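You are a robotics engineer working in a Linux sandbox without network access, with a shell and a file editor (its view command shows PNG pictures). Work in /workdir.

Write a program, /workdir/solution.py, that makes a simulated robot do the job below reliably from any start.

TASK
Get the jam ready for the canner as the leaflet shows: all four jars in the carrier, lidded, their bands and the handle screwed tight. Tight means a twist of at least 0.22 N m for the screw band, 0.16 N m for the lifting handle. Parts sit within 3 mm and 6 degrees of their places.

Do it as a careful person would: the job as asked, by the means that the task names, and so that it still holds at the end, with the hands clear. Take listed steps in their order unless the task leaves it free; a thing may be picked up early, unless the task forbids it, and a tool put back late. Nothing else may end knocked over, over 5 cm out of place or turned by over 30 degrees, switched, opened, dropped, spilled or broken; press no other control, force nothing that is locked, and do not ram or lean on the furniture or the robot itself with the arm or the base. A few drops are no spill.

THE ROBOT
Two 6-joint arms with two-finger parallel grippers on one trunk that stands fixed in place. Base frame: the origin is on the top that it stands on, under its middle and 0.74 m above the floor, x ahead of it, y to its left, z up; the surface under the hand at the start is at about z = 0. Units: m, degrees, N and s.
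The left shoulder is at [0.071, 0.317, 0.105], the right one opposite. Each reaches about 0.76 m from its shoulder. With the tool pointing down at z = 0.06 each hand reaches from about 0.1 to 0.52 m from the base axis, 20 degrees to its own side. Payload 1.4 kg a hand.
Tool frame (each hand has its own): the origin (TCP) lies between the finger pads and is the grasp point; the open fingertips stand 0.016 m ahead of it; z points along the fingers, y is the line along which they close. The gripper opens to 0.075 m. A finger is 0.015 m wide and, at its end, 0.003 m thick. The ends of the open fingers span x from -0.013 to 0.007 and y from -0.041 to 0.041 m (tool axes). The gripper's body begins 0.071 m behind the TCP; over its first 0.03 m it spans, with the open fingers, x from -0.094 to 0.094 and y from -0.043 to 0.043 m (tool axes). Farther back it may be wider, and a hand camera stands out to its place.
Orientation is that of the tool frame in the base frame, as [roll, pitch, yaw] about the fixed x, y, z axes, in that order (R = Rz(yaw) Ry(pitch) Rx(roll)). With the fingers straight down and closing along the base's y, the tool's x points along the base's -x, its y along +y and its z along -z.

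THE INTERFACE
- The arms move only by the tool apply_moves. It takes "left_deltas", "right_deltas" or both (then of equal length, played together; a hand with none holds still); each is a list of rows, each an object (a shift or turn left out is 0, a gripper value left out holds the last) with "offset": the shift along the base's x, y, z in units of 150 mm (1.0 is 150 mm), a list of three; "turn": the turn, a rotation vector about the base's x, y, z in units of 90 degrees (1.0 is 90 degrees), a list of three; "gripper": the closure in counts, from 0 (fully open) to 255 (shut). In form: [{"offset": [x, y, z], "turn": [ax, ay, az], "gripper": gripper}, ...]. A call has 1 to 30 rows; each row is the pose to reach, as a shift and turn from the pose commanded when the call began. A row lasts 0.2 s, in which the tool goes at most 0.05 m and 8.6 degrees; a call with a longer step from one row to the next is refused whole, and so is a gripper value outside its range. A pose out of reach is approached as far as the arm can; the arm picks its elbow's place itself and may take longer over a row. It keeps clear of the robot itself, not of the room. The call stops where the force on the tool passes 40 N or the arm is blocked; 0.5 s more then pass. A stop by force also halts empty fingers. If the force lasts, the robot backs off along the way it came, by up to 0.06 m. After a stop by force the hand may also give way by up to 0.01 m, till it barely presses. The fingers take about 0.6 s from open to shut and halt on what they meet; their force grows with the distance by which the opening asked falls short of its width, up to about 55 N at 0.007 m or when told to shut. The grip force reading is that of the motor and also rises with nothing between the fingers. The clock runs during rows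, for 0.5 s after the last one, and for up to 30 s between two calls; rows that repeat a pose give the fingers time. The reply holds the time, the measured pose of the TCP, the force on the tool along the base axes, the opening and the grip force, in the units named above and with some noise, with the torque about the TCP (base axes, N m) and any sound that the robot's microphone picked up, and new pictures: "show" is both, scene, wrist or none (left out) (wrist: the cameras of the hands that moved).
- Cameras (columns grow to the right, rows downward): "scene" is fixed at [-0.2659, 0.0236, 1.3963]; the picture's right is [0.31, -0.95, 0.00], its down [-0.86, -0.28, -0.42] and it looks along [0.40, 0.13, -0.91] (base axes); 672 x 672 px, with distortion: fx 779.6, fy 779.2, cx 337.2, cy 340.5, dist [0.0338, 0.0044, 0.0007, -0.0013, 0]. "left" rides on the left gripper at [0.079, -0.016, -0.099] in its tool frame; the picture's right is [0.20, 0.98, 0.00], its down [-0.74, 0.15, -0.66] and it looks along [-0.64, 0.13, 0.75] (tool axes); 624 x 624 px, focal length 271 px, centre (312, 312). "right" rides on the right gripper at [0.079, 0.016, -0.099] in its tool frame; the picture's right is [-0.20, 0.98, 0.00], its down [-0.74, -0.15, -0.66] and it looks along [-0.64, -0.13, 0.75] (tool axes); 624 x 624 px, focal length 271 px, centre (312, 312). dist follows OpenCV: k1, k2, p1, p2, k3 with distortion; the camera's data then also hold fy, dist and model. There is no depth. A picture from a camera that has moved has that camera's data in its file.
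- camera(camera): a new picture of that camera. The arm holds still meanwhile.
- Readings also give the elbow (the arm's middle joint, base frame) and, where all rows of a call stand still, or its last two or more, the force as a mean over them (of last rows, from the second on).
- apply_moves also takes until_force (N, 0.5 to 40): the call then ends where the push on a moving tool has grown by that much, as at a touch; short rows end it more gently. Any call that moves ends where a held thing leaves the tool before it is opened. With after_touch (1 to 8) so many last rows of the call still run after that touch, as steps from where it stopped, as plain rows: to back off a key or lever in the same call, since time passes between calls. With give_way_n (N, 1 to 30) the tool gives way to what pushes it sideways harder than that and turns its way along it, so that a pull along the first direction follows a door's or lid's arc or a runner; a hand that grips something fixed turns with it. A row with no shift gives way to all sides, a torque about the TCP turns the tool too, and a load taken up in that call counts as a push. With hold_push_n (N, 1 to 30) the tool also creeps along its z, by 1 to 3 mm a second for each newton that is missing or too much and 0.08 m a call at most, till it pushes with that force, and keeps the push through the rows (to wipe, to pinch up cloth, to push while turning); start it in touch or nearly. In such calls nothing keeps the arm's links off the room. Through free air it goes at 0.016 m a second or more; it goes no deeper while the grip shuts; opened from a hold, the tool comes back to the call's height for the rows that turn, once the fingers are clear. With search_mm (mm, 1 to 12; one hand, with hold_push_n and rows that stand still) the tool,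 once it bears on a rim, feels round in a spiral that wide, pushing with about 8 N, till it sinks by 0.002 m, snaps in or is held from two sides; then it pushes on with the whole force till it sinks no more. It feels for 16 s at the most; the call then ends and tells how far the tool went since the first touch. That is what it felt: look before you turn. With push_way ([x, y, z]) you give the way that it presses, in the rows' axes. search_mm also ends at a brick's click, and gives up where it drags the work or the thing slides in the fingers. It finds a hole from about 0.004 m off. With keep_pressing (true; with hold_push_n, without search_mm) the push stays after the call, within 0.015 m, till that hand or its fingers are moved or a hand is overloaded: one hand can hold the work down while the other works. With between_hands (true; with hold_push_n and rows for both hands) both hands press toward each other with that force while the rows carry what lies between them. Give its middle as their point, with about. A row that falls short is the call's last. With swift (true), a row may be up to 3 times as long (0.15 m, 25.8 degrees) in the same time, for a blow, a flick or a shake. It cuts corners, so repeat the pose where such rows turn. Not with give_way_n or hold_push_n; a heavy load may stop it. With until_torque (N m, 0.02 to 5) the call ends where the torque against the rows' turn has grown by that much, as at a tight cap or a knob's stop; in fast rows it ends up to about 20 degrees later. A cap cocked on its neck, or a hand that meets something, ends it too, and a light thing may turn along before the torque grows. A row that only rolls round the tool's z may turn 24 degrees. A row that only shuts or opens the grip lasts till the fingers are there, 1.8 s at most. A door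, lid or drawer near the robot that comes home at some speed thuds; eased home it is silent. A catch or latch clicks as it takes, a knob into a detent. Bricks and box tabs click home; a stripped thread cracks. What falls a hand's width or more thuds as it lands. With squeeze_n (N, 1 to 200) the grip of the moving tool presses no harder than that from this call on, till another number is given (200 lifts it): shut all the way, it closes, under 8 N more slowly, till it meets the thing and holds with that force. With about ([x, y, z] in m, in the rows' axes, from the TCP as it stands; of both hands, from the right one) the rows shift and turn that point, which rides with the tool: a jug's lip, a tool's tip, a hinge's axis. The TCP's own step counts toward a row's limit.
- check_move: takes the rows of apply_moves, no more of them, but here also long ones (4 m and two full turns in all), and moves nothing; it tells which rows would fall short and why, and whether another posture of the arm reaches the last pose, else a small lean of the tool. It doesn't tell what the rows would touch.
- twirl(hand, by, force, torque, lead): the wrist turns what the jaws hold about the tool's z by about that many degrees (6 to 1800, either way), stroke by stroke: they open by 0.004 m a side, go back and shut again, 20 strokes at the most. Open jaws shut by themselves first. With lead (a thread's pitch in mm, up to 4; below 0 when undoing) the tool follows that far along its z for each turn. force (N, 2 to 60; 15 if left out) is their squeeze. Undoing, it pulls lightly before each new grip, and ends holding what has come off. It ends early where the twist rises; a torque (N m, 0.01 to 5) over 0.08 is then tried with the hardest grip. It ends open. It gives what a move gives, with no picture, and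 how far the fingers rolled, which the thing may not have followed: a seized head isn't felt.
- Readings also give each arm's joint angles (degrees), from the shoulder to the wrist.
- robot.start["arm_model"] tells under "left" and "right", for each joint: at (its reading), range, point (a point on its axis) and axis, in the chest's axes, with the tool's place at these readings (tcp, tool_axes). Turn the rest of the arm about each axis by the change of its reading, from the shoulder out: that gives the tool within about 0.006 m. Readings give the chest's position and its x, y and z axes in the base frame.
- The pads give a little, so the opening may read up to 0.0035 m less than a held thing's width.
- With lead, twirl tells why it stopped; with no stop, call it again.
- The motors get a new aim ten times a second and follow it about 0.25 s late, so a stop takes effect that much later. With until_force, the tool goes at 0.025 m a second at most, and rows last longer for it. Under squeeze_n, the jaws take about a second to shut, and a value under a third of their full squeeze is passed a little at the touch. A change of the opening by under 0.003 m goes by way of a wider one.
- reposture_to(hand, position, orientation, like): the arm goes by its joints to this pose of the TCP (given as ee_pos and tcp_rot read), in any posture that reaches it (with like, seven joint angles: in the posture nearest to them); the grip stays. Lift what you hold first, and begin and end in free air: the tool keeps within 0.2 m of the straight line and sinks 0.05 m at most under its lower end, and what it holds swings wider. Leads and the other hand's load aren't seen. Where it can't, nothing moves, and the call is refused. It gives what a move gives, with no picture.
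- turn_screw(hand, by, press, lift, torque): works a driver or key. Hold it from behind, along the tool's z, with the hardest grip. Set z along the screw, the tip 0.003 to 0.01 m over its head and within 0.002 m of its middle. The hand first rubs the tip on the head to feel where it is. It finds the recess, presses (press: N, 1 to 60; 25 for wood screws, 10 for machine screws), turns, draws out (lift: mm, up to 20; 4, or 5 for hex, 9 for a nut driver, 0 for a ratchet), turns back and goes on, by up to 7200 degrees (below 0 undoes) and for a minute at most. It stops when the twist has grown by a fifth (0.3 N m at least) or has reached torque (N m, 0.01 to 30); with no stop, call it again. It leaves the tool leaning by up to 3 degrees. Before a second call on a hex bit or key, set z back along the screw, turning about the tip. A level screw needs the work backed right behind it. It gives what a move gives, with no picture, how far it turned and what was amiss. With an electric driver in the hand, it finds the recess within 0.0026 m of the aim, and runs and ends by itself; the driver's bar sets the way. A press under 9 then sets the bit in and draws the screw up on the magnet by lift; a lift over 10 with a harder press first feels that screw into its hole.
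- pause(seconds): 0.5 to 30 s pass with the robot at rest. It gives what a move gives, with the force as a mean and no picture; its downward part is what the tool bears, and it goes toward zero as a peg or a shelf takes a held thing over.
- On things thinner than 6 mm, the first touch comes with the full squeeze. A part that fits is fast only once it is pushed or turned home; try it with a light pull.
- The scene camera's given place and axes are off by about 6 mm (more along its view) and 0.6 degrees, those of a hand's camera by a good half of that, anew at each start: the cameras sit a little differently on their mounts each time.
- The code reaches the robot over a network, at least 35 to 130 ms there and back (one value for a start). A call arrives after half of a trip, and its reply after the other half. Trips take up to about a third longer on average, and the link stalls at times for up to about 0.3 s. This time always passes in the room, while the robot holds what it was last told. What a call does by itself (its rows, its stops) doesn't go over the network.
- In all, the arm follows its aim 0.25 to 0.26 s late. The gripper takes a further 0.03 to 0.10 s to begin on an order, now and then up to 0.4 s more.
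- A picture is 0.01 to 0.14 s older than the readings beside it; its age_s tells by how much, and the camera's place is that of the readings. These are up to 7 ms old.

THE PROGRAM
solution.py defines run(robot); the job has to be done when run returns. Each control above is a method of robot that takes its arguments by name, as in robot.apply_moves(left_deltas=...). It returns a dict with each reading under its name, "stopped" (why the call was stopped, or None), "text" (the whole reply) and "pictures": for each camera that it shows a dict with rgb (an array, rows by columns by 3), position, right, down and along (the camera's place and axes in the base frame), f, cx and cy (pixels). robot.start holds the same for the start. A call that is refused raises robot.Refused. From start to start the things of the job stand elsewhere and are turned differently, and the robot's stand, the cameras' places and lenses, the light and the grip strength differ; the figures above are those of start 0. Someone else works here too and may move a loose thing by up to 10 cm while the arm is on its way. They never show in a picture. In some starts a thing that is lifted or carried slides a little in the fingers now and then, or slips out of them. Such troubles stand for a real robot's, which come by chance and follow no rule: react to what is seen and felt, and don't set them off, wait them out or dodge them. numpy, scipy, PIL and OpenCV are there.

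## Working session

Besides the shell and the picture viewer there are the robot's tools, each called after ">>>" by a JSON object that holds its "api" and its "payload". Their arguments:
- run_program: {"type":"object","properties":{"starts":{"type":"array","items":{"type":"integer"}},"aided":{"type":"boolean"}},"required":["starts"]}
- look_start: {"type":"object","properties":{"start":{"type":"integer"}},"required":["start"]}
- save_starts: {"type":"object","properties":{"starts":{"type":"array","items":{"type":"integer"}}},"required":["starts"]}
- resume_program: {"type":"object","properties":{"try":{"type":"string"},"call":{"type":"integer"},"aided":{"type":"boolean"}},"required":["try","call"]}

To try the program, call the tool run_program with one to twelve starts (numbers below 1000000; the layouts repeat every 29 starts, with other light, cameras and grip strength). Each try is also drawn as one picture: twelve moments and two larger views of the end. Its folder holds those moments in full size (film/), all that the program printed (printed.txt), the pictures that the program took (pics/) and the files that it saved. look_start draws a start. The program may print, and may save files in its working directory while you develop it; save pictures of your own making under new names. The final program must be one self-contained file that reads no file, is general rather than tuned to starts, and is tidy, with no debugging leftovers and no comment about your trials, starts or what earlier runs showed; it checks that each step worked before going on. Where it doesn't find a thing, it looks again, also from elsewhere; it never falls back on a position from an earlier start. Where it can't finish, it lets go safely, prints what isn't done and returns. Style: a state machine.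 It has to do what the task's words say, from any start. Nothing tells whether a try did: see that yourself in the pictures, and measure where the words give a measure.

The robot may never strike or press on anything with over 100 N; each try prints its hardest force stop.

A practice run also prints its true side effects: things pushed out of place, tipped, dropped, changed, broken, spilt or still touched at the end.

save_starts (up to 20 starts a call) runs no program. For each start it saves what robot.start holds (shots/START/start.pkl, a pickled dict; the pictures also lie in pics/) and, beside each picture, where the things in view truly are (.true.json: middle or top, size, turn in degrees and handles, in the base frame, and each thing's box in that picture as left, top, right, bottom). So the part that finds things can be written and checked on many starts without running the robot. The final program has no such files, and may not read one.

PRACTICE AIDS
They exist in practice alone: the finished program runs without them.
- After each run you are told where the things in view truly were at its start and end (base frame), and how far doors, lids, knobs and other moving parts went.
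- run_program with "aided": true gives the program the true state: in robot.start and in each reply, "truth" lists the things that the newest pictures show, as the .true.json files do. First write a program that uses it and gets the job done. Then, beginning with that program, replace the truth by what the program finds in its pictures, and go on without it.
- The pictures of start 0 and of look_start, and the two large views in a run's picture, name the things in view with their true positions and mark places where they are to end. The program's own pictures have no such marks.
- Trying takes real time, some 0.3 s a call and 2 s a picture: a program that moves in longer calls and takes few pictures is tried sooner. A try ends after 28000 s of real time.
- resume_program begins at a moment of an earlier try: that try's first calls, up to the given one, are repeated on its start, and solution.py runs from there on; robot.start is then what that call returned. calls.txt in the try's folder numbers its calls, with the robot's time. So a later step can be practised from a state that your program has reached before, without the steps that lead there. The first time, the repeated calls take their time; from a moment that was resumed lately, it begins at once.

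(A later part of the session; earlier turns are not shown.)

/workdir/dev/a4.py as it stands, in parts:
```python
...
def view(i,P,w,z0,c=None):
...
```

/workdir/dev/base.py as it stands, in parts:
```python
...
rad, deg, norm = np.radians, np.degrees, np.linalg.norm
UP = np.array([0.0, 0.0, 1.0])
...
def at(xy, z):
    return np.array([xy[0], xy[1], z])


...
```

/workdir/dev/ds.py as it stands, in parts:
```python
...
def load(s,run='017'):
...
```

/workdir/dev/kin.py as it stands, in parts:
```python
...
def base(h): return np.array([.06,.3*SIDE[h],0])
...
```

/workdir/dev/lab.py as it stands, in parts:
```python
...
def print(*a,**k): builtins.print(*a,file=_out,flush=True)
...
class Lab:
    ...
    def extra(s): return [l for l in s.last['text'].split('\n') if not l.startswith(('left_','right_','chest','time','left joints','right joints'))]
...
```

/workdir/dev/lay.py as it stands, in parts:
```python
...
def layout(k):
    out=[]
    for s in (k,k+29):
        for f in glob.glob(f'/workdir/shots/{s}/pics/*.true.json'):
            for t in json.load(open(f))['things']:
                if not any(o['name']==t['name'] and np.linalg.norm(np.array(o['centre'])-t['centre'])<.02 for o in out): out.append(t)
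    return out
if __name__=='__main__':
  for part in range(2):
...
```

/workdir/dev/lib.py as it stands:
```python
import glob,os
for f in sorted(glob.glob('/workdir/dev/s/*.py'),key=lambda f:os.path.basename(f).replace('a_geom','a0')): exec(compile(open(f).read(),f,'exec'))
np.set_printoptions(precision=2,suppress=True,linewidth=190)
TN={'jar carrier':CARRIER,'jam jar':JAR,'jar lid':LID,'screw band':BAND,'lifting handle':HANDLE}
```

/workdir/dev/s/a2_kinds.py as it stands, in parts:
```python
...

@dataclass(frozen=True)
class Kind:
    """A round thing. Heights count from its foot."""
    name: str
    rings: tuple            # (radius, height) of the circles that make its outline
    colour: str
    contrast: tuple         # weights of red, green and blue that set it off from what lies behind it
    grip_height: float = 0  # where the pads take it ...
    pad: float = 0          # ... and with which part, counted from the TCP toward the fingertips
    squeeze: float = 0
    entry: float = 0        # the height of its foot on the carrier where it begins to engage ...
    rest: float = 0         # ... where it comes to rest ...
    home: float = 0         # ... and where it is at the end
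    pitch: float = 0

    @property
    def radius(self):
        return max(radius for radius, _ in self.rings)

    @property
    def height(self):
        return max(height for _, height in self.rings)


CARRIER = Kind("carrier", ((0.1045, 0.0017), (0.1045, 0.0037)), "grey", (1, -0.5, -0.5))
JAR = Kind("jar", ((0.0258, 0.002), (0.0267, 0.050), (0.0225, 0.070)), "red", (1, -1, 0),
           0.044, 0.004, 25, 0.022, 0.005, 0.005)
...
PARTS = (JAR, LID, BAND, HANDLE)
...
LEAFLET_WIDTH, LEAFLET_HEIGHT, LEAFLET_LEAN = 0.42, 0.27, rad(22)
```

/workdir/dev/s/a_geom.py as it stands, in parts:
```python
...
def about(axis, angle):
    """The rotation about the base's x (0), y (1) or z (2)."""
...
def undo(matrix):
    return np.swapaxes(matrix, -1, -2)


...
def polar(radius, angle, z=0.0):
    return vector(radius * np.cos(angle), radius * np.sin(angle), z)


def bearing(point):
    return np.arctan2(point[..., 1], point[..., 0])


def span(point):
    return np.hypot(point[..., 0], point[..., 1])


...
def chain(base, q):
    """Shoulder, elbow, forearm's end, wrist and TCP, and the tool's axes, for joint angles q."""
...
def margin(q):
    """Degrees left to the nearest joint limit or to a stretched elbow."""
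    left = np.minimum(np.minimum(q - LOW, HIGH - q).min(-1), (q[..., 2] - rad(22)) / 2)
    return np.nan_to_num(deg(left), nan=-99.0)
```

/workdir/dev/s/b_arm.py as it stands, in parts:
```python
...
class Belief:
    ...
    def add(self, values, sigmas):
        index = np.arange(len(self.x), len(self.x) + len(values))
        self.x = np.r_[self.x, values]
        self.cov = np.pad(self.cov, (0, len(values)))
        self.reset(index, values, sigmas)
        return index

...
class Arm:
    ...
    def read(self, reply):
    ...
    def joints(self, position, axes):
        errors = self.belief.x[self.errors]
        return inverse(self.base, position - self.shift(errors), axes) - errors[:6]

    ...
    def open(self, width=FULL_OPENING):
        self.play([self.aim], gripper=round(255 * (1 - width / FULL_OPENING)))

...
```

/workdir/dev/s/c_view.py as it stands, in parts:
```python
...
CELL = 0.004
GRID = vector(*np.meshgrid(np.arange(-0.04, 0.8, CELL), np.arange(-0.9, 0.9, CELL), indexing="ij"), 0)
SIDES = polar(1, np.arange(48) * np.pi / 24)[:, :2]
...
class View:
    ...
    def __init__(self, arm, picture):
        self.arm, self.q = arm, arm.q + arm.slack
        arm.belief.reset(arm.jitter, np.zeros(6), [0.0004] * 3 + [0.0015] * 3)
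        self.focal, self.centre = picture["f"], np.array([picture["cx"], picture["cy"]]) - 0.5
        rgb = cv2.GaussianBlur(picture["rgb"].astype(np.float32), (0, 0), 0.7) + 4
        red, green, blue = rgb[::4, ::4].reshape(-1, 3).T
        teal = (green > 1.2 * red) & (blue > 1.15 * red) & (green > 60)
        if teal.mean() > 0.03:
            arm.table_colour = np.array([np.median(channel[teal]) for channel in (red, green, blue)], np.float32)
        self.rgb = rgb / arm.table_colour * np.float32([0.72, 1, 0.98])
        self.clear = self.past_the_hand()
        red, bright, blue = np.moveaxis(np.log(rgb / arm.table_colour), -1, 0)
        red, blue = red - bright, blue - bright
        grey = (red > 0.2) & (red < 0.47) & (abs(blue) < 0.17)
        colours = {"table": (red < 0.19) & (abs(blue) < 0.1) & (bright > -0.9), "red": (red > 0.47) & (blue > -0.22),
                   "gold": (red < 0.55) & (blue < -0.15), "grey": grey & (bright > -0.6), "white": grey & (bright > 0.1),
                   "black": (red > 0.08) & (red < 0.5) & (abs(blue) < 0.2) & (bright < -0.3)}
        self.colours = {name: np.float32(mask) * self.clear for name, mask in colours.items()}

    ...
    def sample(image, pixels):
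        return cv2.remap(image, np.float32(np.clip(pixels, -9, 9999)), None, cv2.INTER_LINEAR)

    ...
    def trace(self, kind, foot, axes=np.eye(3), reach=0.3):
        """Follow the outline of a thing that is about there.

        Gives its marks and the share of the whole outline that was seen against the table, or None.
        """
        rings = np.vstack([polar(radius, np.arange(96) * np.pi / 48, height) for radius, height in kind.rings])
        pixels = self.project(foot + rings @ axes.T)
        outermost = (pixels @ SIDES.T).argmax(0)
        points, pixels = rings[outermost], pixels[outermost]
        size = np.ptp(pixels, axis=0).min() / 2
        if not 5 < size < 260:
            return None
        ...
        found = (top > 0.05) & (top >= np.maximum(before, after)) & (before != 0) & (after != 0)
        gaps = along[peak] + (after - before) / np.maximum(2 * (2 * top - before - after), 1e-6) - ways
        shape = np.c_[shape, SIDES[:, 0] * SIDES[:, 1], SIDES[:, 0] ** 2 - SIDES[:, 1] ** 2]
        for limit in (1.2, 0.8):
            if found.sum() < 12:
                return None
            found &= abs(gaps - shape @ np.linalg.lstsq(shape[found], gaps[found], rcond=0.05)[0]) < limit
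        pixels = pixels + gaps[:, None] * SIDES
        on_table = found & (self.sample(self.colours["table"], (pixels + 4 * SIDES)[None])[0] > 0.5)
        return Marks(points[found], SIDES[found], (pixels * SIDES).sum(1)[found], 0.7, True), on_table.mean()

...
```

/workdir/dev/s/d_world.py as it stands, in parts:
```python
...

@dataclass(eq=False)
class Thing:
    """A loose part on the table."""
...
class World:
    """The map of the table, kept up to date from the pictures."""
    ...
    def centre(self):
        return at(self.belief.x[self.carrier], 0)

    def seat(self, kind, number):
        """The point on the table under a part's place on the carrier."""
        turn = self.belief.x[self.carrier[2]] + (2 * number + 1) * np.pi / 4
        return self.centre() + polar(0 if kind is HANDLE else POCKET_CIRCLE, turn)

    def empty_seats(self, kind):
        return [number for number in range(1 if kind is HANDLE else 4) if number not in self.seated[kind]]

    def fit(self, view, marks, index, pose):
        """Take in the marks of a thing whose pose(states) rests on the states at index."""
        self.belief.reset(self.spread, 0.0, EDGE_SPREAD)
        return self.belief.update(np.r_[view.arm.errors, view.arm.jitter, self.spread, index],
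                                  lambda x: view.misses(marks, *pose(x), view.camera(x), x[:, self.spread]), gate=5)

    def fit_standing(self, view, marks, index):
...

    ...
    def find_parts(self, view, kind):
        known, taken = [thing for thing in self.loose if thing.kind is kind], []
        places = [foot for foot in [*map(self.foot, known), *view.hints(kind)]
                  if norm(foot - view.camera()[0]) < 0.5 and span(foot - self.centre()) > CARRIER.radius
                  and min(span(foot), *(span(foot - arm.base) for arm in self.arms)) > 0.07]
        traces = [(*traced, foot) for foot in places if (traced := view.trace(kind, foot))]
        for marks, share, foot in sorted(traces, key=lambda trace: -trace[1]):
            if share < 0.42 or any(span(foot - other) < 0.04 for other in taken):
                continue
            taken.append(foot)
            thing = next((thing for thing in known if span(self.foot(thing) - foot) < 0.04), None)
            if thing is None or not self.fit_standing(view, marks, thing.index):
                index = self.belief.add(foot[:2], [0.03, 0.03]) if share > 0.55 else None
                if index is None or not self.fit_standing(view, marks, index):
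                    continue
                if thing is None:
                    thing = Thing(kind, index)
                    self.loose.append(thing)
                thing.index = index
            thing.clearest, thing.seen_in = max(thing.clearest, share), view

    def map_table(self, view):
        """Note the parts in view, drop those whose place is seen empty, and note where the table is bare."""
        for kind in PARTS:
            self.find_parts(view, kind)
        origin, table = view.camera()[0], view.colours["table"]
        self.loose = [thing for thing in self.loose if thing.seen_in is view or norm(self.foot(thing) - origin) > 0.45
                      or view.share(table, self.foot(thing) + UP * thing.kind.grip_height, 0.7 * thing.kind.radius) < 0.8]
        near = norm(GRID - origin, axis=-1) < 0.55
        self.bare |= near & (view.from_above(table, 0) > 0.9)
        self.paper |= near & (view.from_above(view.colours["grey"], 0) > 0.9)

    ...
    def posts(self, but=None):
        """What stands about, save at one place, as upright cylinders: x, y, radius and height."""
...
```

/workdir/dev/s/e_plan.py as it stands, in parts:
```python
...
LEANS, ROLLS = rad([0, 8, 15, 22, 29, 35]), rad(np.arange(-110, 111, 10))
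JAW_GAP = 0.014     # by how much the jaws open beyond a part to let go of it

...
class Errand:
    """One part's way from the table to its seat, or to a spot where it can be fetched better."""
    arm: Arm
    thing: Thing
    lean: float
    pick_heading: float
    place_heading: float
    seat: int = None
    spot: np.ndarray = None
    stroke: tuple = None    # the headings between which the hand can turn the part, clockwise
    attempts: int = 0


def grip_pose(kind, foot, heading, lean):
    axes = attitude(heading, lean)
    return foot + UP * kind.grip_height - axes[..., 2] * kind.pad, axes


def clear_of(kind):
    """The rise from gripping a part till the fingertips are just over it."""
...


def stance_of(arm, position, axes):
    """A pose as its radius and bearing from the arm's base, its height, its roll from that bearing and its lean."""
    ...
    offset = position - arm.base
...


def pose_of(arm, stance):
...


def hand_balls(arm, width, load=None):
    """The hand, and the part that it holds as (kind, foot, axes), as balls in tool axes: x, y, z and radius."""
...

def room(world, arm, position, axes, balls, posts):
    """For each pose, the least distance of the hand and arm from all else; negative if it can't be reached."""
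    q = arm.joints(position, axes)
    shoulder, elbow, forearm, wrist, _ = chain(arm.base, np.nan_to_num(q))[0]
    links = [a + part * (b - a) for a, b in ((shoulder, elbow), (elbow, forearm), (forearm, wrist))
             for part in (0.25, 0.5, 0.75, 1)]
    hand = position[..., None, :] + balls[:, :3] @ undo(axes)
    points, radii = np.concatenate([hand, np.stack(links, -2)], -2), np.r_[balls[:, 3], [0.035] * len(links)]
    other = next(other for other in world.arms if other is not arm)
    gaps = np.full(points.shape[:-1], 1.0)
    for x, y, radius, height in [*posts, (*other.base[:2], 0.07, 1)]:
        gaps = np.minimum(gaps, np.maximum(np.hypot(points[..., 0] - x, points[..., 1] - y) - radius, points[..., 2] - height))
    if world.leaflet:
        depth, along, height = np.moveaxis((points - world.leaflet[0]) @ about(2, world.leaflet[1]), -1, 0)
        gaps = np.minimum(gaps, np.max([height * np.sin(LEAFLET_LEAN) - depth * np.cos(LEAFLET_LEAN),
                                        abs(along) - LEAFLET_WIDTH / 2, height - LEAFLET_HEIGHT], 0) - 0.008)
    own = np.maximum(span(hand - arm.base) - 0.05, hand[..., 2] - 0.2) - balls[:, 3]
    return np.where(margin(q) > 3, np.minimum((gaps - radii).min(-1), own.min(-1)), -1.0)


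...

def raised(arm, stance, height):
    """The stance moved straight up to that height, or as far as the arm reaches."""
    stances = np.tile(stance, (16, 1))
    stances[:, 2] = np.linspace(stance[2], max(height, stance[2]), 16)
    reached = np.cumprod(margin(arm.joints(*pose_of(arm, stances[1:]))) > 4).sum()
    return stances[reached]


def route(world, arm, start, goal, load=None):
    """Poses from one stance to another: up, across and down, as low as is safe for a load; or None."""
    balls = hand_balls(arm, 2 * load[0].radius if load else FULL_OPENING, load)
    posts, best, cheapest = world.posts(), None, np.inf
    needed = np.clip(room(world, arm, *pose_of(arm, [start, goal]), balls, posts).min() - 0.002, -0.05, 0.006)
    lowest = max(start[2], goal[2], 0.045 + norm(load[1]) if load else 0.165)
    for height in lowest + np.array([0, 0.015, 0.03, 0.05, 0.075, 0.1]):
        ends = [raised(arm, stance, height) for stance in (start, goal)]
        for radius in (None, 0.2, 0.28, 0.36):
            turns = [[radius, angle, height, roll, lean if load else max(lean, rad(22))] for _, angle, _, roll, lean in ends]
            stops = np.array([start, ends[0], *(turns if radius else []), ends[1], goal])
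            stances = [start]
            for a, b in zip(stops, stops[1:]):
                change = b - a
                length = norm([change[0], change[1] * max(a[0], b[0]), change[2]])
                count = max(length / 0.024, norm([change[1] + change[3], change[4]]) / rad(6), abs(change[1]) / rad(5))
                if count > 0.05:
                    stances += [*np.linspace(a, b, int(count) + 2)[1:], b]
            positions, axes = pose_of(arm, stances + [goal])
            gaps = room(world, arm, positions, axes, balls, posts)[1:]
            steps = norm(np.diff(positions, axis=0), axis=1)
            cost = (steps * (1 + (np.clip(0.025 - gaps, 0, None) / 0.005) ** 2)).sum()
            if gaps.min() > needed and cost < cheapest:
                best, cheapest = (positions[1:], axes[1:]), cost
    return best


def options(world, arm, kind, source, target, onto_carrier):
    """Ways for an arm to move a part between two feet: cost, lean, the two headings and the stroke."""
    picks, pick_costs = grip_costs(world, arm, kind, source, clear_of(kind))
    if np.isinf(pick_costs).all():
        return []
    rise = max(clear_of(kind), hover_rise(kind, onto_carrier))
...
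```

View /tmp/m0.png

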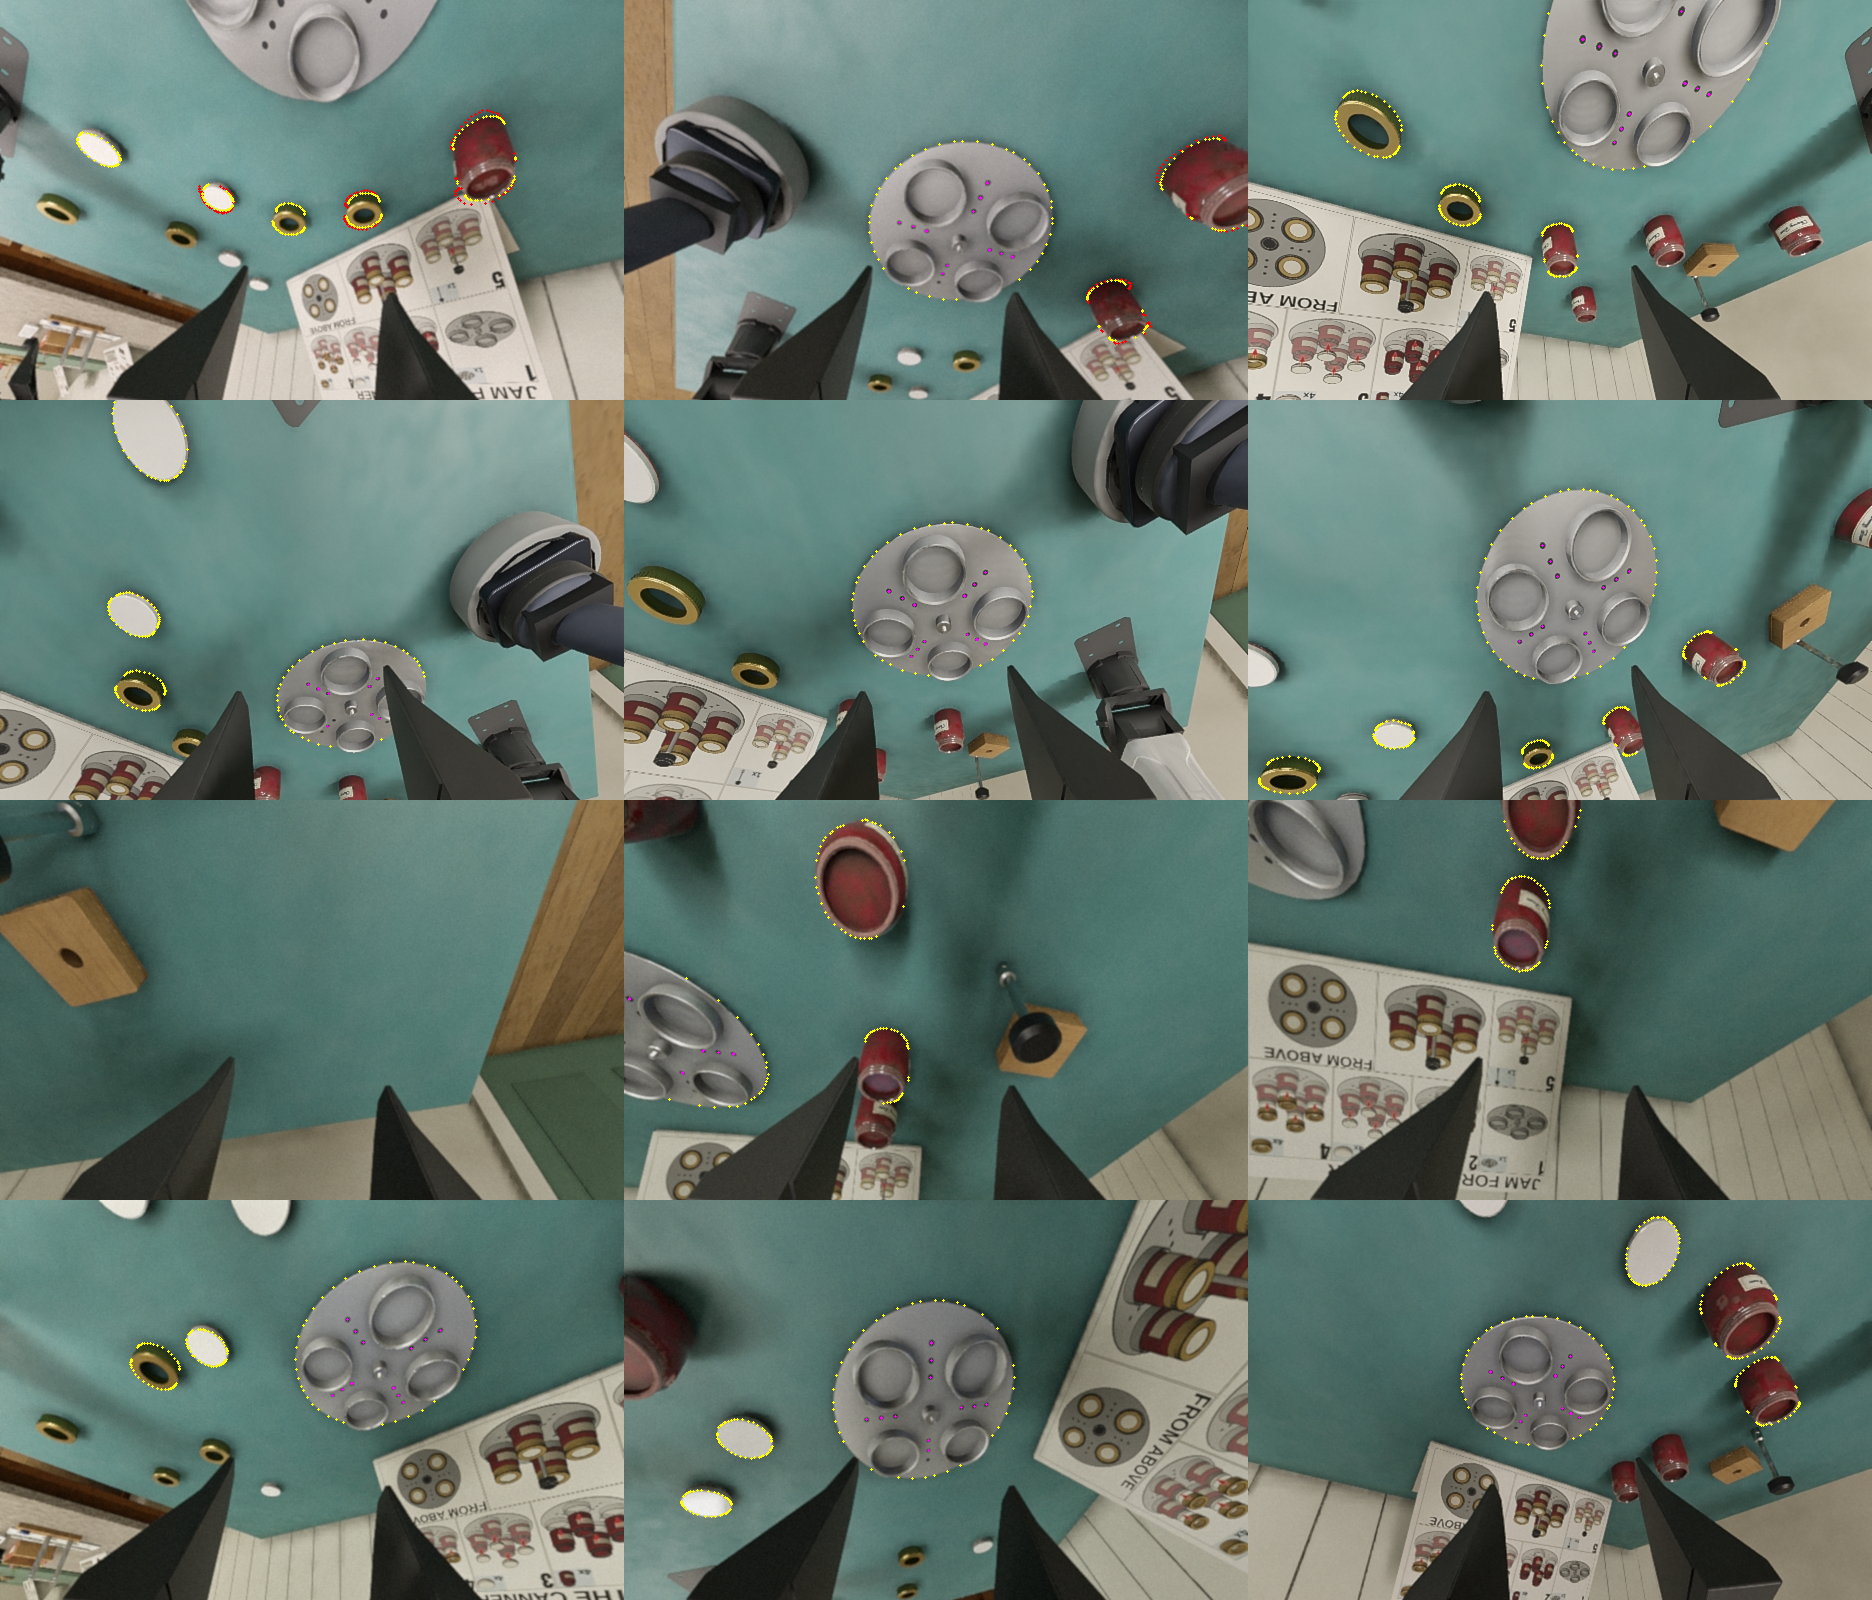

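```bash
cd /workdir/dev; python - <<'E'
p='s/d_world.py';t=open(p).read()
old=t[t.index('        for marks, share, foot in sorted(traces'):t.index('    def map_table')]
new='''        for marks, share, foot in sorted(traces, key=lambda trace: -trace[1]):
            if share < 0.42 or any(span(foot - other) < 0.055 for other in taken):
                continue
            taken.append(foot)
            marks.noise += 12 * (1 - share) ** 2
            thing = next((thing for thing in known if span(self.foot(thing) - foot) < 0.055), None)
            if thing is None or not self.fit_standing(view, marks, thing.index):
                index = self.belief.add(foot[:2], [0.03, 0.03]) if share > (0.7 if thing else 0.55) else None
                if index is None or not self.fit_standing(view, marks, index):
                    continue
                if thing is None:
                    thing = Thing(kind, index)
                    self.loose.append(thing)
                thing.index = index
            thing.clearest, thing.seen_in = max(thing.clearest, share), view

'''
t=t.replace(old,new)
t=t.replace('''    def fit(self, view, marks, index, pose):''','''    def missing(self):
        """How many parts are neither seated nor known on the table."""
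        return sum(max(len(self.empty_seats(kind)) - len(self.parts(kind)), 0) for kind in PARTS)

    def parts(self, kind):
        return [thing for thing in self.loose if thing.kind is kind]

    def fit(self, view, marks, index, pose):''').replace('known, taken = [thing for thing in self.loose if thing.kind is kind], []','known, taken = self.parts(kind), []')
open(p,'w').write(t)
p='s/c_view.py';t=open(p).read()
t=t.replace('''"gold": (red < 0.55) & (blue < -0.15), "grey"''','''"gold": (red < 0.55) & (blue < -0.15), "wood": (red > 0.5) & (blue < -0.22),
                   "grey"''')
t=t.replace('''        on_table = found & (self.sample(self.colours["table"], (pixels + 4 * SIDES)[None])[0] > 0.5)
''','''        behind = sum(self.sample(self.colours[name], (pixels + 4 * SIDES)[None])[0] for name in kind.backdrop)
''').replace('0.7, True), on_table.mean()','0.7, True), (found & (behind > 0.5)).mean()').replace('that was seen against the table, or None','that was seen against its backdrop, or None')
open(p,'w').write(t)
p='s/a2_kinds.py';t=open(p).read()
old=t[t.index('@dataclass'):t.index('    @property')]
new='''@dataclass(frozen=True)
class Kind:
    """A round thing. Heights count from its foot."""
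    name: str
    rings: tuple            # (radius, height) of the circles that make its outline
    colour: str
    contrast: tuple         # weights of red, green and blue that set it off from what lies behind it
    backdrop: tuple = ("table",)
    grip_height: float = 0  # where the pads take it ...
    pad: float = 0          # ... and with which part, counted from the TCP toward the fingertips
    squeeze: float = 0
    weight: float = 0
    entry: float = 0        # the height of its foot on the carrier where it begins to engage ...
    rest: float = 0         # ... where it comes to rest ...
    home: float = 0         # ... and where it is at the end
    pitch: float = 0

'''
t=t.replace(old,new)
old=t[t.index('JAR = '):t.index('PARTS =')]
new='''JAR = Kind("jar", ((0.0258, 0.002), (0.0267, 0.050), (0.0225, 0.070)), "red", (1, -1, 0), ("table", "wood"),
           grip_height=0.044, pad=0.004, squeeze=30, weight=1.5, entry=0.022, rest=0.005, home=0.005)
LID = Kind("lid", ((0.022, 0.0078), (0.022, 0.0142)), "white", (0.5, 0.2, 0),
           grip_height=0.012, pad=0.0125, squeeze=15, entry=0.075, rest=0.0695, home=0.0695)
BAND = Kind("band", ((0.0255, 0.0), (0.0258, 0.0195), (0.0245, 0.021)), "gold", (0.5, 0.5, -1),
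            grip_height=0.013, pad=0.008, squeeze=20, entry=0.0845, rest=0.0705, home=0.0655, pitch=0.004)
HANDLE = Kind("handle", ((0.016, 0.1075), (0.016, 0.1205), (0.013, 0.124)), "black", (0, -0.6, 0), ("table", "wood", "red"),
              grip_height=0.113, pad=0.004, squeeze=30, entry=0.026, rest=0.022, home=0.018, pitch=0.001)
'''
t=t.replace(old,new);open(p,'w').write(t)

p='s/e_plan.py';t=open(p).read()
head=t[:t.index('def room(')]
body='''def raised(arm, stance, height):
    """The stance moved straight up to that height, or as far as the arm reaches."""
    stances = np.tile(stance, (21, 1))
    stances[:, 2] = np.linspace(stance[2], max(height, stance[2]), 21)
    return stances[np.cumprod(margin(arm.joints(*pose_of(arm, stances[1:]))) > 4).sum()]


def lookout(arm, point, roll, lean=None, height=0.21):
    """A stance, higher than all the parts, from which the hand's camera has a point of the table well in view."""
    lean = np.interp(span(point - arm.base), [0.2, 0.5], rad([6, 25])) if lean is None else lean
    stance = np.array([0.25, bearing(point - arm.base), 0.16, roll, lean])
    for _ in range(5):
        stance = raised(arm, np.r_[stance[:2], 0.16, roll, lean], height)
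        position, axes = pose_of(arm, stance)
        eye, sight = position + axes @ arm.mount[0], axes @ arm.mount[1] @ [0, -0.4, 1]
        offset = position + point - (eye - sight * eye[2] / sight[2]) - arm.base
        stance[:2] = np.clip(span(offset), 0.17, 0.38), np.clip(bearing(offset), rad(-80), rad(80))
    return raised(arm, np.r_[stance[:2], 0.16, roll, lean], height)


class Planner:
    """Finds grips, routes and errands that the arms can reach and that keep clear of everything."""

    def __init__(self, world):
        self.world, self.liked_roll = world, 0.0

    def room(self, arm, position, axes, balls, but=None):
        """For each pose, the least distance of the hand and arm from all else; negative if it can't be reached."""
        q = arm.joints(position, axes)
        shoulder, elbow, forearm, wrist, _ = chain(arm.base, np.nan_to_num(q))[0]
        links = [a + part * (b - a) for a, b in ((shoulder, elbow), (elbow, forearm), (forearm, wrist))
                 for part in (0.25, 0.5, 0.75, 1)]
        hand = position[..., None, :] + balls[:, :3] @ undo(axes)
        points, radii = np.concatenate([hand, np.stack(links, -2)], -2), np.r_[balls[:, 3], [0.035] * len(links)]
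        gaps = np.full(points.shape[:-1], 1.0)
        for x, y, radius, height in [*self.world.posts(but), (arm.base[0], -arm.base[1], 0.07, 1)]:
            aside = np.sqrt((points[..., 0] - x) ** 2 + (points[..., 1] - y) ** 2) - radius
            gaps = np.minimum(gaps, np.maximum(aside, points[..., 2] - height))
        if self.world.leaflet:
            edge, turn = self.world.leaflet
            depth, along, height = np.moveaxis((points - edge) @ about(2, turn), -1, 0)
            before = height * np.sin(LEAFLET_LEAN) - depth * np.cos(LEAFLET_LEAN)
            gaps = np.minimum(gaps, np.max([before, abs(along) - LEAFLET_WIDTH / 2, height - LEAFLET_HEIGHT], 0) - 0.008)
        own = np.maximum(span(hand - arm.base) - 0.05, hand[..., 2] - 0.2) - balls[:, 3]
        return np.where(margin(q) > 3, np.minimum((gaps - radii).min(-1), own.min(-1)), -1.0)

    def route(self, arm, start, goal, load=None, but=None):
        """Poses from one stance to another: up, across and down, and with a load no higher than need be; or None."""
        balls = hand_balls(arm, 2 * load[0].radius if load else FULL_OPENING, load)
        needed = np.clip(self.room(arm, *pose_of(arm, [start, goal]), balls, but).min() - 0.002, -0.05, 0.006)
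        lowest = max(start[2], goal[2], 0.045 + norm(load[1]) if load else 0.165)
        best, cheapest = None, np.inf
        for height in lowest + np.array([0, 0.015, 0.03, 0.05, 0.075, 0.1]):
            ends = [raised(arm, stance, height) for stance in (start, goal)]
            for radius in (None, 0.2, 0.28, 0.36):
                bends = [[radius, angle, height, roll, lean if load else max(lean, rad(22))]
                         for _, angle, _, roll, lean in ends if radius]
                stops, stances = np.array([start, ends[0], *bends, ends[1], goal]), [start]
                for a, b in zip(stops, stops[1:]):
                    out, round_, up, roll, lean = b - a
                    count = max(norm([out, round_ * max(a[0], b[0]), up]) / 0.024,
                                norm([round_ + roll, lean]) / rad(6), abs(round_) / rad(5))
                    stances += [*np.linspace(a, b, int(count) + 2)[1:], b] if count > 0.05 else []
                positions, axes = pose_of(arm, stances + [goal])
                steps = norm(np.diff(positions, axis=0), axis=1)
                if steps.sum() < cheapest:
                    gaps = self.room(arm, positions[1:], axes[1:], balls, but)
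                    cost = (steps * (1 + (np.clip(0.025 - gaps, 0, None) / 0.005) ** 2)).sum()
                    if gaps.min() > needed and cost < cheapest:
                        best, cheapest = (positions[1:], axes[1:]), cost
        return best

    def grips(self, arm, kind, foot):
        """For each lean, how awkward it is to grip a part standing there, and the best heading to do it from."""
        headings = bearing(foot - arm.base) + ROLLS
        position, axes = grip_pose(kind, foot + UP * np.array([0, clear_of(kind)])[:, None, None, None], headings, LEANS[:, None])
        spare = margin(arm.joints(position, axes)).min(0)
        least = self.room(arm, position, axes, hand_balls(arm, FULL_OPENING), foot).min(0) if spare.max() > 3 else spare * 0
        costs = (4 * np.clip(1 - least / 0.02, 0, 1) ** 2 + 2 * np.clip(1 - spare / 12, 0, 1)
                 + 0.4 * (ROLLS - self.liked_roll) ** 2 + 4 * (LEANS[:, None] - rad(15)) ** 2)
        costs[least < 0.004] = np.inf
        return costs.min(1), headings[costs.argmin(1)]

    def stroke(self, arm, kind, foot, lean):
        """The longest clockwise run of headings through which the hand can turn a part on its seat, or None."""
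        headings = bearing(foot - arm.base) + rad(np.arange(90, -91, -10))
        position, axes = grip_pose(kind, foot, headings, lean)
        free = self.room(arm, position, axes, hand_balls(arm, 2 * kind.radius + JAW_GAP), foot) > 0.008
        free &= margin(arm.joints(position, axes)) > 8
        run = max((run[free[run]] for run in np.split(np.arange(len(free)), np.flatnonzero(~free))), key=len)
        return (headings[run[0]], headings[run[-1]]) if len(run) > 6 else None

    def seatings(self, arm, kind):
        """The ways for an arm to put a part on the carrier: cost, number of the lean and the errand's second half."""
        ways = []
        for number in self.world.empty_seats(kind):
            foot = self.world.seat(kind, number) + UP * kind.rest
            far_first = -20 * span(foot - arm.base) + 20 * span(self.world.centre() - arm.base) if kind is JAR else 0
            for lean, (cost, heading) in enumerate(zip(*self.grips(arm, kind, foot))):
                stroke = self.stroke(arm, kind, foot, LEANS[lean]) if kind.pitch and np.isfinite(cost) else None
                if kind.pitch:
                    cost += 3 / (stroke[0] - stroke[1]) if stroke else np.inf
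                if np.isfinite(cost):
                    ways.append((cost + far_first, lean, {"place_heading": heading, "seat": number, "stroke": stroke}))
        return ways

    def settings(self, arm, kind, spot):
        """The same for putting it down on the table."""
        return [(cost, lean, {"place_heading": heading, "spot": spot})
                for lean, (cost, heading) in enumerate(zip(*self.grips(arm, kind, spot))) if np.isfinite(cost)]

    def easiest(self, things, endings):
        """The easiest errand for one of these parts that has a route, of the endings listed by arm; or None."""
        ranked = []
        for thing, (arm, ways) in product(things, endings.items()):
            source = self.world.foot(thing)
            costs, headings = self.grips(arm, thing.kind, source)
            for cost, lean, ending in ways:
                errand = Errand(arm, thing, LEANS[lean], headings[lean], **ending)
                ranked.append((cost + costs[lean] + 3 * span(source - self.target(errand)) - 3 * thing.clearest, errand))
        for cost, errand in sorted(ranked, key=lambda entry: entry[0])[:24]:
            arm, kind, source = errand.arm, errand.thing.kind, self.world.foot(errand.thing)
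            position, axes = grip_pose(kind, source, errand.pick_heading, errand.lean)
            over = grip_pose(kind, self.target(errand) + UP * errand.hover(), errand.place_heading, errand.lean)
            if np.isfinite(cost) and self.route(arm, stance_of(arm, position + UP * LIFT, axes), stance_of(arm, *over),
                                                (kind, axes.T @ (source - position), axes.T), source):
                return errand
        return None

    def target(self, errand):
        kind = errand.thing.kind
        return errand.spot if errand.seat is None else self.world.seat(kind, errand.seat) + UP * kind.rest

    def free_spots(self, arms):
        """Spots of bare table with room around them, the handiest for these arms first."""
        bare = cv2.distanceTransform(np.uint8(self.world.bare), cv2.DIST_L2, 3)[::6, ::6] * CELL
        spots = GRID[::6, ::6]
        gaps = np.min([bare] + [span(spots - [x, y, 0]) - radius for x, y, radius, _ in self.world.posts()], 0)
        costs = np.max([abs(span(spots - arm.base) - 0.32) for arm in arms], 0) + 2 * np.clip(0.08 - gaps, 0, None)
        usable = (gaps > 0.045) & (spots[..., 0] > 0.1)
        return spots[usable][np.argsort(costs[usable])][:30]

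    def errand(self, kind):
        """Take a part of this kind to the carrier or, failing that, to a spot from which an arm can; or None."""
        things, arms = self.world.parts(kind), self.world.arms
        seatings = {arm: self.seatings(arm, kind) for arm in arms}
        errand = self.easiest(things, seatings)
        for spot in [] if errand or not things else self.free_spots(arms):
            if any(np.isfinite(self.grips(arm, kind, spot)[0][[lean for _, lean, _ in ways]]).any() for arm, ways in seatings.items()):
                if errand := self.easiest(things, {arm: self.settings(arm, kind, spot) for arm in arms}):
                    break
        return errand


'''
head=head.replace('''    attempts: int = 0
''','''    attempts: int = 0

    def hover(self):
        """How far over its target the part is brought before the last look."""
        return 0.012 + (0 if self.seat is None else self.thing.kind.entry - self.thing.kind.rest)
''').replace('''JAW_GAP = 0.014 ''','''LIFT = 0.015        # how far a part is raised before it is carried off
JAW_GAP = 0.014 ''')
open(p,'w').write(head+body)
E
cat > pl1.py <<'E'
# planner check on all layouts (truth as map)
exec(open('lib.py').read())
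import ds,pickle,sys,time,types,glob
from lay import layout
st=ds.load(0)[0];extra={s%29:ds.load(s)[2] for s in ds.STARTS}
def world_of(k):
    T=extra.get(k) or layout(k);W=World(types.SimpleNamespace(start=st));W.bare[:]=(abs(GRID[...,1])<.7)&(GRID[...,0]<.75)
    for t in T:
        kd=TN.get(t['name']);c=np.array(t['centre'])
        if kd is CARRIER: W.belief.x[W.carrier]=[*c[:2],rad(t['yaw'])]
        elif kd: W.loose.append(Thing(kd,W.belief.add(c[:2],[0,0]),1))
        elif t['name']=='leaflet':
            a=rad(t['yaw']+90);W.leaflet=(at(c,0)-polar(.093,a),a);W.bare&=((GRID-W.leaflet[0])@about(2,a))[...,0]<0
        else: W.bare&=span(GRID-c)>.05
    return W
if __name__=='__main__':
  for k in map(int,sys.argv[1].split(',')) if len(sys.argv)>1 else range(29):
    W=world_of(k);P=Planner(W);out='';t0=time.time();n0=len(W.loose)
    for kind in PARTS:
        while W.empty_seats(kind) and len(out)<400:
            if not W.parts(kind): out+=' (unknown)';W.seated[kind].add(W.empty_seats(kind)[0]);continue
            e=P.errand(kind)
            if e is None: out+=f' FAIL {kind.name} {[W.foot(t)[:2] for t in W.parts(kind)]}';W.seated[kind]=set(range(4 if kind is not HANDLE else 1));W.loose=[t for t in W.loose if t.kind is not kind];break
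            out+=f" {kind.name[0] if e.seat is not None else '>'}{e.arm.name[0].upper()}{deg(e.lean):.0f}"+(f'/{deg(e.stroke[0]-e.stroke[1]):.0f}' if e.stroke else '')
            if e.seat is None: W.belief.x[e.thing.index]=e.spot[:2]
            else: W.loose.remove(e.thing);W.seated[kind].add(e.seat)
    print(k,n0,out,'%.0fs'%(time.time()-t0),flush=True)
E
export OMP_NUM_THREADS=1 OPENBLAS_NUM_THREADS=1; python w1.py & python pl1.py > /tmp/pl.txt; wait; cat /tmp/pl.txt
```

```text
0 DDDDDD--DDDD----Dc C err [0.15 0.74] -0.4 things [1.51 2.21 3.84] miss [('lid', [0.178, -0.282])] extra [] leaf (array([0.58, 0.3 ]), np.float64(2.0)) ([0.673, 0.294], 1.0) 5s
3 DDDDDD--DD-D----Dc C err [-2.02  1.41] 0.0 things [2.86 3.8  7.84] miss [] extra [] leaf (array([0.59, 0.12]), np.float64(-2.0)) ([0.683, 0.121], -3.0) 5s
4 DDDDDD--D--D----Dc C err [ 0.04 -0.78] 0.1 things [3.49 5.44 6.44] miss [('band', [0.164, -0.315])] extra [] leaf (array([0.49, 0.26]), np.float64(7.0)) ([0.584, 0.252], 6.0) 5s
5 -DDDDD--D-Dc--D-Dc C err [-0.28  0.1 ] 0.1 things [1.91 2.83 3.  ] miss [] extra [] leaf (array([0.59, 0.15]), np.float64(0.0)) ([0.68, 0.146], 3.0) 5s
8 DDD-DD--DD-D----DD C err [ 1.29 -0.04] 0.1 things [2.49 3.91 6.39] miss [('lid', [0.154, 0.009])] extra [] leaf (array([0.58, 0.29]), np.float64(-7.0)) ([0.678, 0.28], -8.0) 4s
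13 DDDDDD-DDD-D----cc C err [3.4  1.49] -1.0 things [ 5.26  9.91 10.92] miss [] extra [] leaf (array([0.62, 0.25]), np.float64(2.0)) ([0.71, 0.271], 4.0) 5s
16 DDDDDD----DD--D-DD C err [ 0.34 -1.33] -0.1 things [2.56 5.19 6.12] miss [] extra [] leaf (array([ 0.45, -0.08]), np.float64(2.0)) ([0.541, -0.076], 3.0) 5s
17 DDDDDD-----D----DD C err [ 2.25 -3.92] -0.1 things [5.47 7.08 9.6 ] miss [] extra [] leaf (array([ 0.54, -0.11]), np.float64(2.0)) ([0.63, -0.097], 6.0) 4s
21 DDDDDD--DD-D----cc C err [0.61 0.53] -1.1 things [3.94 7.01 7.17] miss [] extra [] leaf (array([0.58, 0.08]), np.float64(2.0)) ([0.677, 0.083], 3.0) 5s
38 -DDDDD----Dc--D--D C err [ 1.22 -0.65] 0.1 things [ 4.23  8.28 10.89] miss [] extra [] leaf (array([ 0.59, -0.25]), np.float64(5.0)) ([0.684, -0.244], 4.0) 5s
0 13  jL15 jL15 jL15 jL8 lL15 lL8 >R15 lL15 >R0 lL15 bL15/180 bL15/180 bL29/160 >R15 bL15/180 hL22/160 1s
1 13  jL15 jL15 jL15 jL15 lR15 lR15 lR15 lR15 bR15/180 bL15/180 bR15/100 bR15/90 hL22/160 1s
2 13  jL15 jL15 jL8 jL15 lL15 lL15 lL22 >R15 lL15 bL15/180 bL22/180 bL35/180 >R15 bL15/180 hL29/160 1s
3 13  jL15 jL15 jL15 jL15 lL15 lL15 lL15 lL29 bL22/180 bL22/180 >R15 bL15/180 >R15 bL15/180 FAIL handle [array([0.12, 0.4 ])] 4s
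4 13  jL15 jL15 jL15 jL8 lL15 lR15 lR22 lL35 bL15/180 bL15/180 bR22/80 >R35 bL15/180 hL22/160 7s
5 13  jL22 jL15 jR22 jL15 lR15 lL15 lL15 lR22 bR15/180 bR22/120 bR22/120 bR35/80 hL22/100 1s
6 13  jL15 jL15 jL15 jL22 lL15 lL22 lL15 lL29 bL15/180 bL15/180 bL15/180 >R15 bL15/180 hL15/180 1s
7 13  jL15 jL15 jL15 jL15 lL15 lL15 lR29 lL35 bL15/180 bL22/180 bR35/100 >R15 bL15/180 hL22/140 1s
8 13  jL15 jL15 jL15 jL35 lL15 lL15 lL15 lL35 bL15/180 bL15/180 bL15/180 bL15/180 hL15/160 1s
9 13  jR15 jR15 jL29 jL15 lR15 lR15 lR15 lR8 bR15/180 bR15/180 bR15/180 bR22/60 hR15/160 1s
10 13  jL15 jL15 jL15 jL15 lL15 lL22 lL15 lL22 bL15/180 bL15/180 bL15/180 >R15 bL15/180 hL15/160 1s
11 12  jL29 jL22 jR29 jL15 lR15 lR22 lL22 lL22 bL15/180 bR15/160 bR22/100 bR35/60 (unknown) 1s
12 13  jL15 jL15 jL22 jL15 lL15 lL15 lL15 >R22 lL15 bL15/180 bL22/180 bL15/180 bL15/180 hL35/160 1s
13 13  jL15 jL22 jL15 jL15 lL15 lL15 lL35 FAIL lid [array([0.13, 0.23])] bL15/180 bL15/180 bL35/180 bL35/170 hL15/160 2s
14 13  jL15 jL15 jL15 jL22 lL15 lL15 lL15 lL35 bL15/180 bL15/180 bL22/180 >R15 bL15/180 hL15/160 1s
15 13  jL15 jL15 jL22 jL15 lL15 lL15 lL22 lL35 bL15/180 bL35/180 >R22 bL15/180 >R15 bL15/180 hL22/160 2s
16 13  jR15 jL22 jL29 jL35 lR15 lR8 lR15 lR15 bR15/180 bR15/180 bR15/180 bR15/180 hL22/100 1s
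17 13  jL15 jL15 jL15 jL22 lR15 lR15 lR15 lR22 bR15/180 bR15/140 bR15/120 bR15/100 hL15/160 1s
18 12  jL15 jL15 jL15 jL15 lL15 lL29 lL35 (unknown) bL15/180 bL15/180 bL15/180 >R15 bL15/180 hL15/160 1s
19 13  jR15 jR22 jR15 jR15 lR15 lR15 lR15 lR0 bR15/180 bR15/180 bR15/180 bR15/180 hR22/160 1s
20 13  jL15 jL15 jL15 jR35 lL15 lR29 lL22 >R0 lL15 bL15/180 bL15/180 bR35/60 >R15 bL15/180 hL15/160 1s
21 13  jL15 jL15 jL15 jL22 lL15 lL15 >R15 lL15 >R15 lL15 bL15/180 bL15/180 bL22/180 bL22/180 hL35/160 1s
22 12  jL15 jL15 jL15 jL15 lL15 lL15 >R15 lL15 (unknown) bL15/180 bL29/160 bL35/170 >R0 bL15/180 hL22/140 1s
23 13  jL15 jR29 jL15 jR29 lR15 lR15 lR15 lR22 bR22/160 bR15/180 bR15/160 bR22/120 hL22/140 1s
24 13  jL15 jL15 jL15 jL15 lL15 lL15 lL15 lL15 bL15/180 bL35/160 >R15 bL15/180 >R15 bL15/180 hL22/140 1s
25 13  jL15 jL15 jL15 jL0 lL15 lL15 lL15 lL22 bL15/180 bL22/180 >R15 bL15/180 >R0 bL15/180 hL22/160 2s
26 12  jL15 jL15 jL15 (unknown) lL15 lL15 lL29 >R15 lL15 bL15/180 bL29/160 bL29/180 >R15 bL15/180 hL22/160 1s
27 13  jL15 jL15 jL15 jL15 lR15 lR15 lR22 lR29 bR15/180 bR15/160 bR22/120 bR29/100 hL15/160 2s
28 13  jL15 jL15 jL8 jL29 lL15 lL15 lL15 lL15 bL15/180 bL15/180 bL0/180 bL15/70 hL15/160 1s
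```

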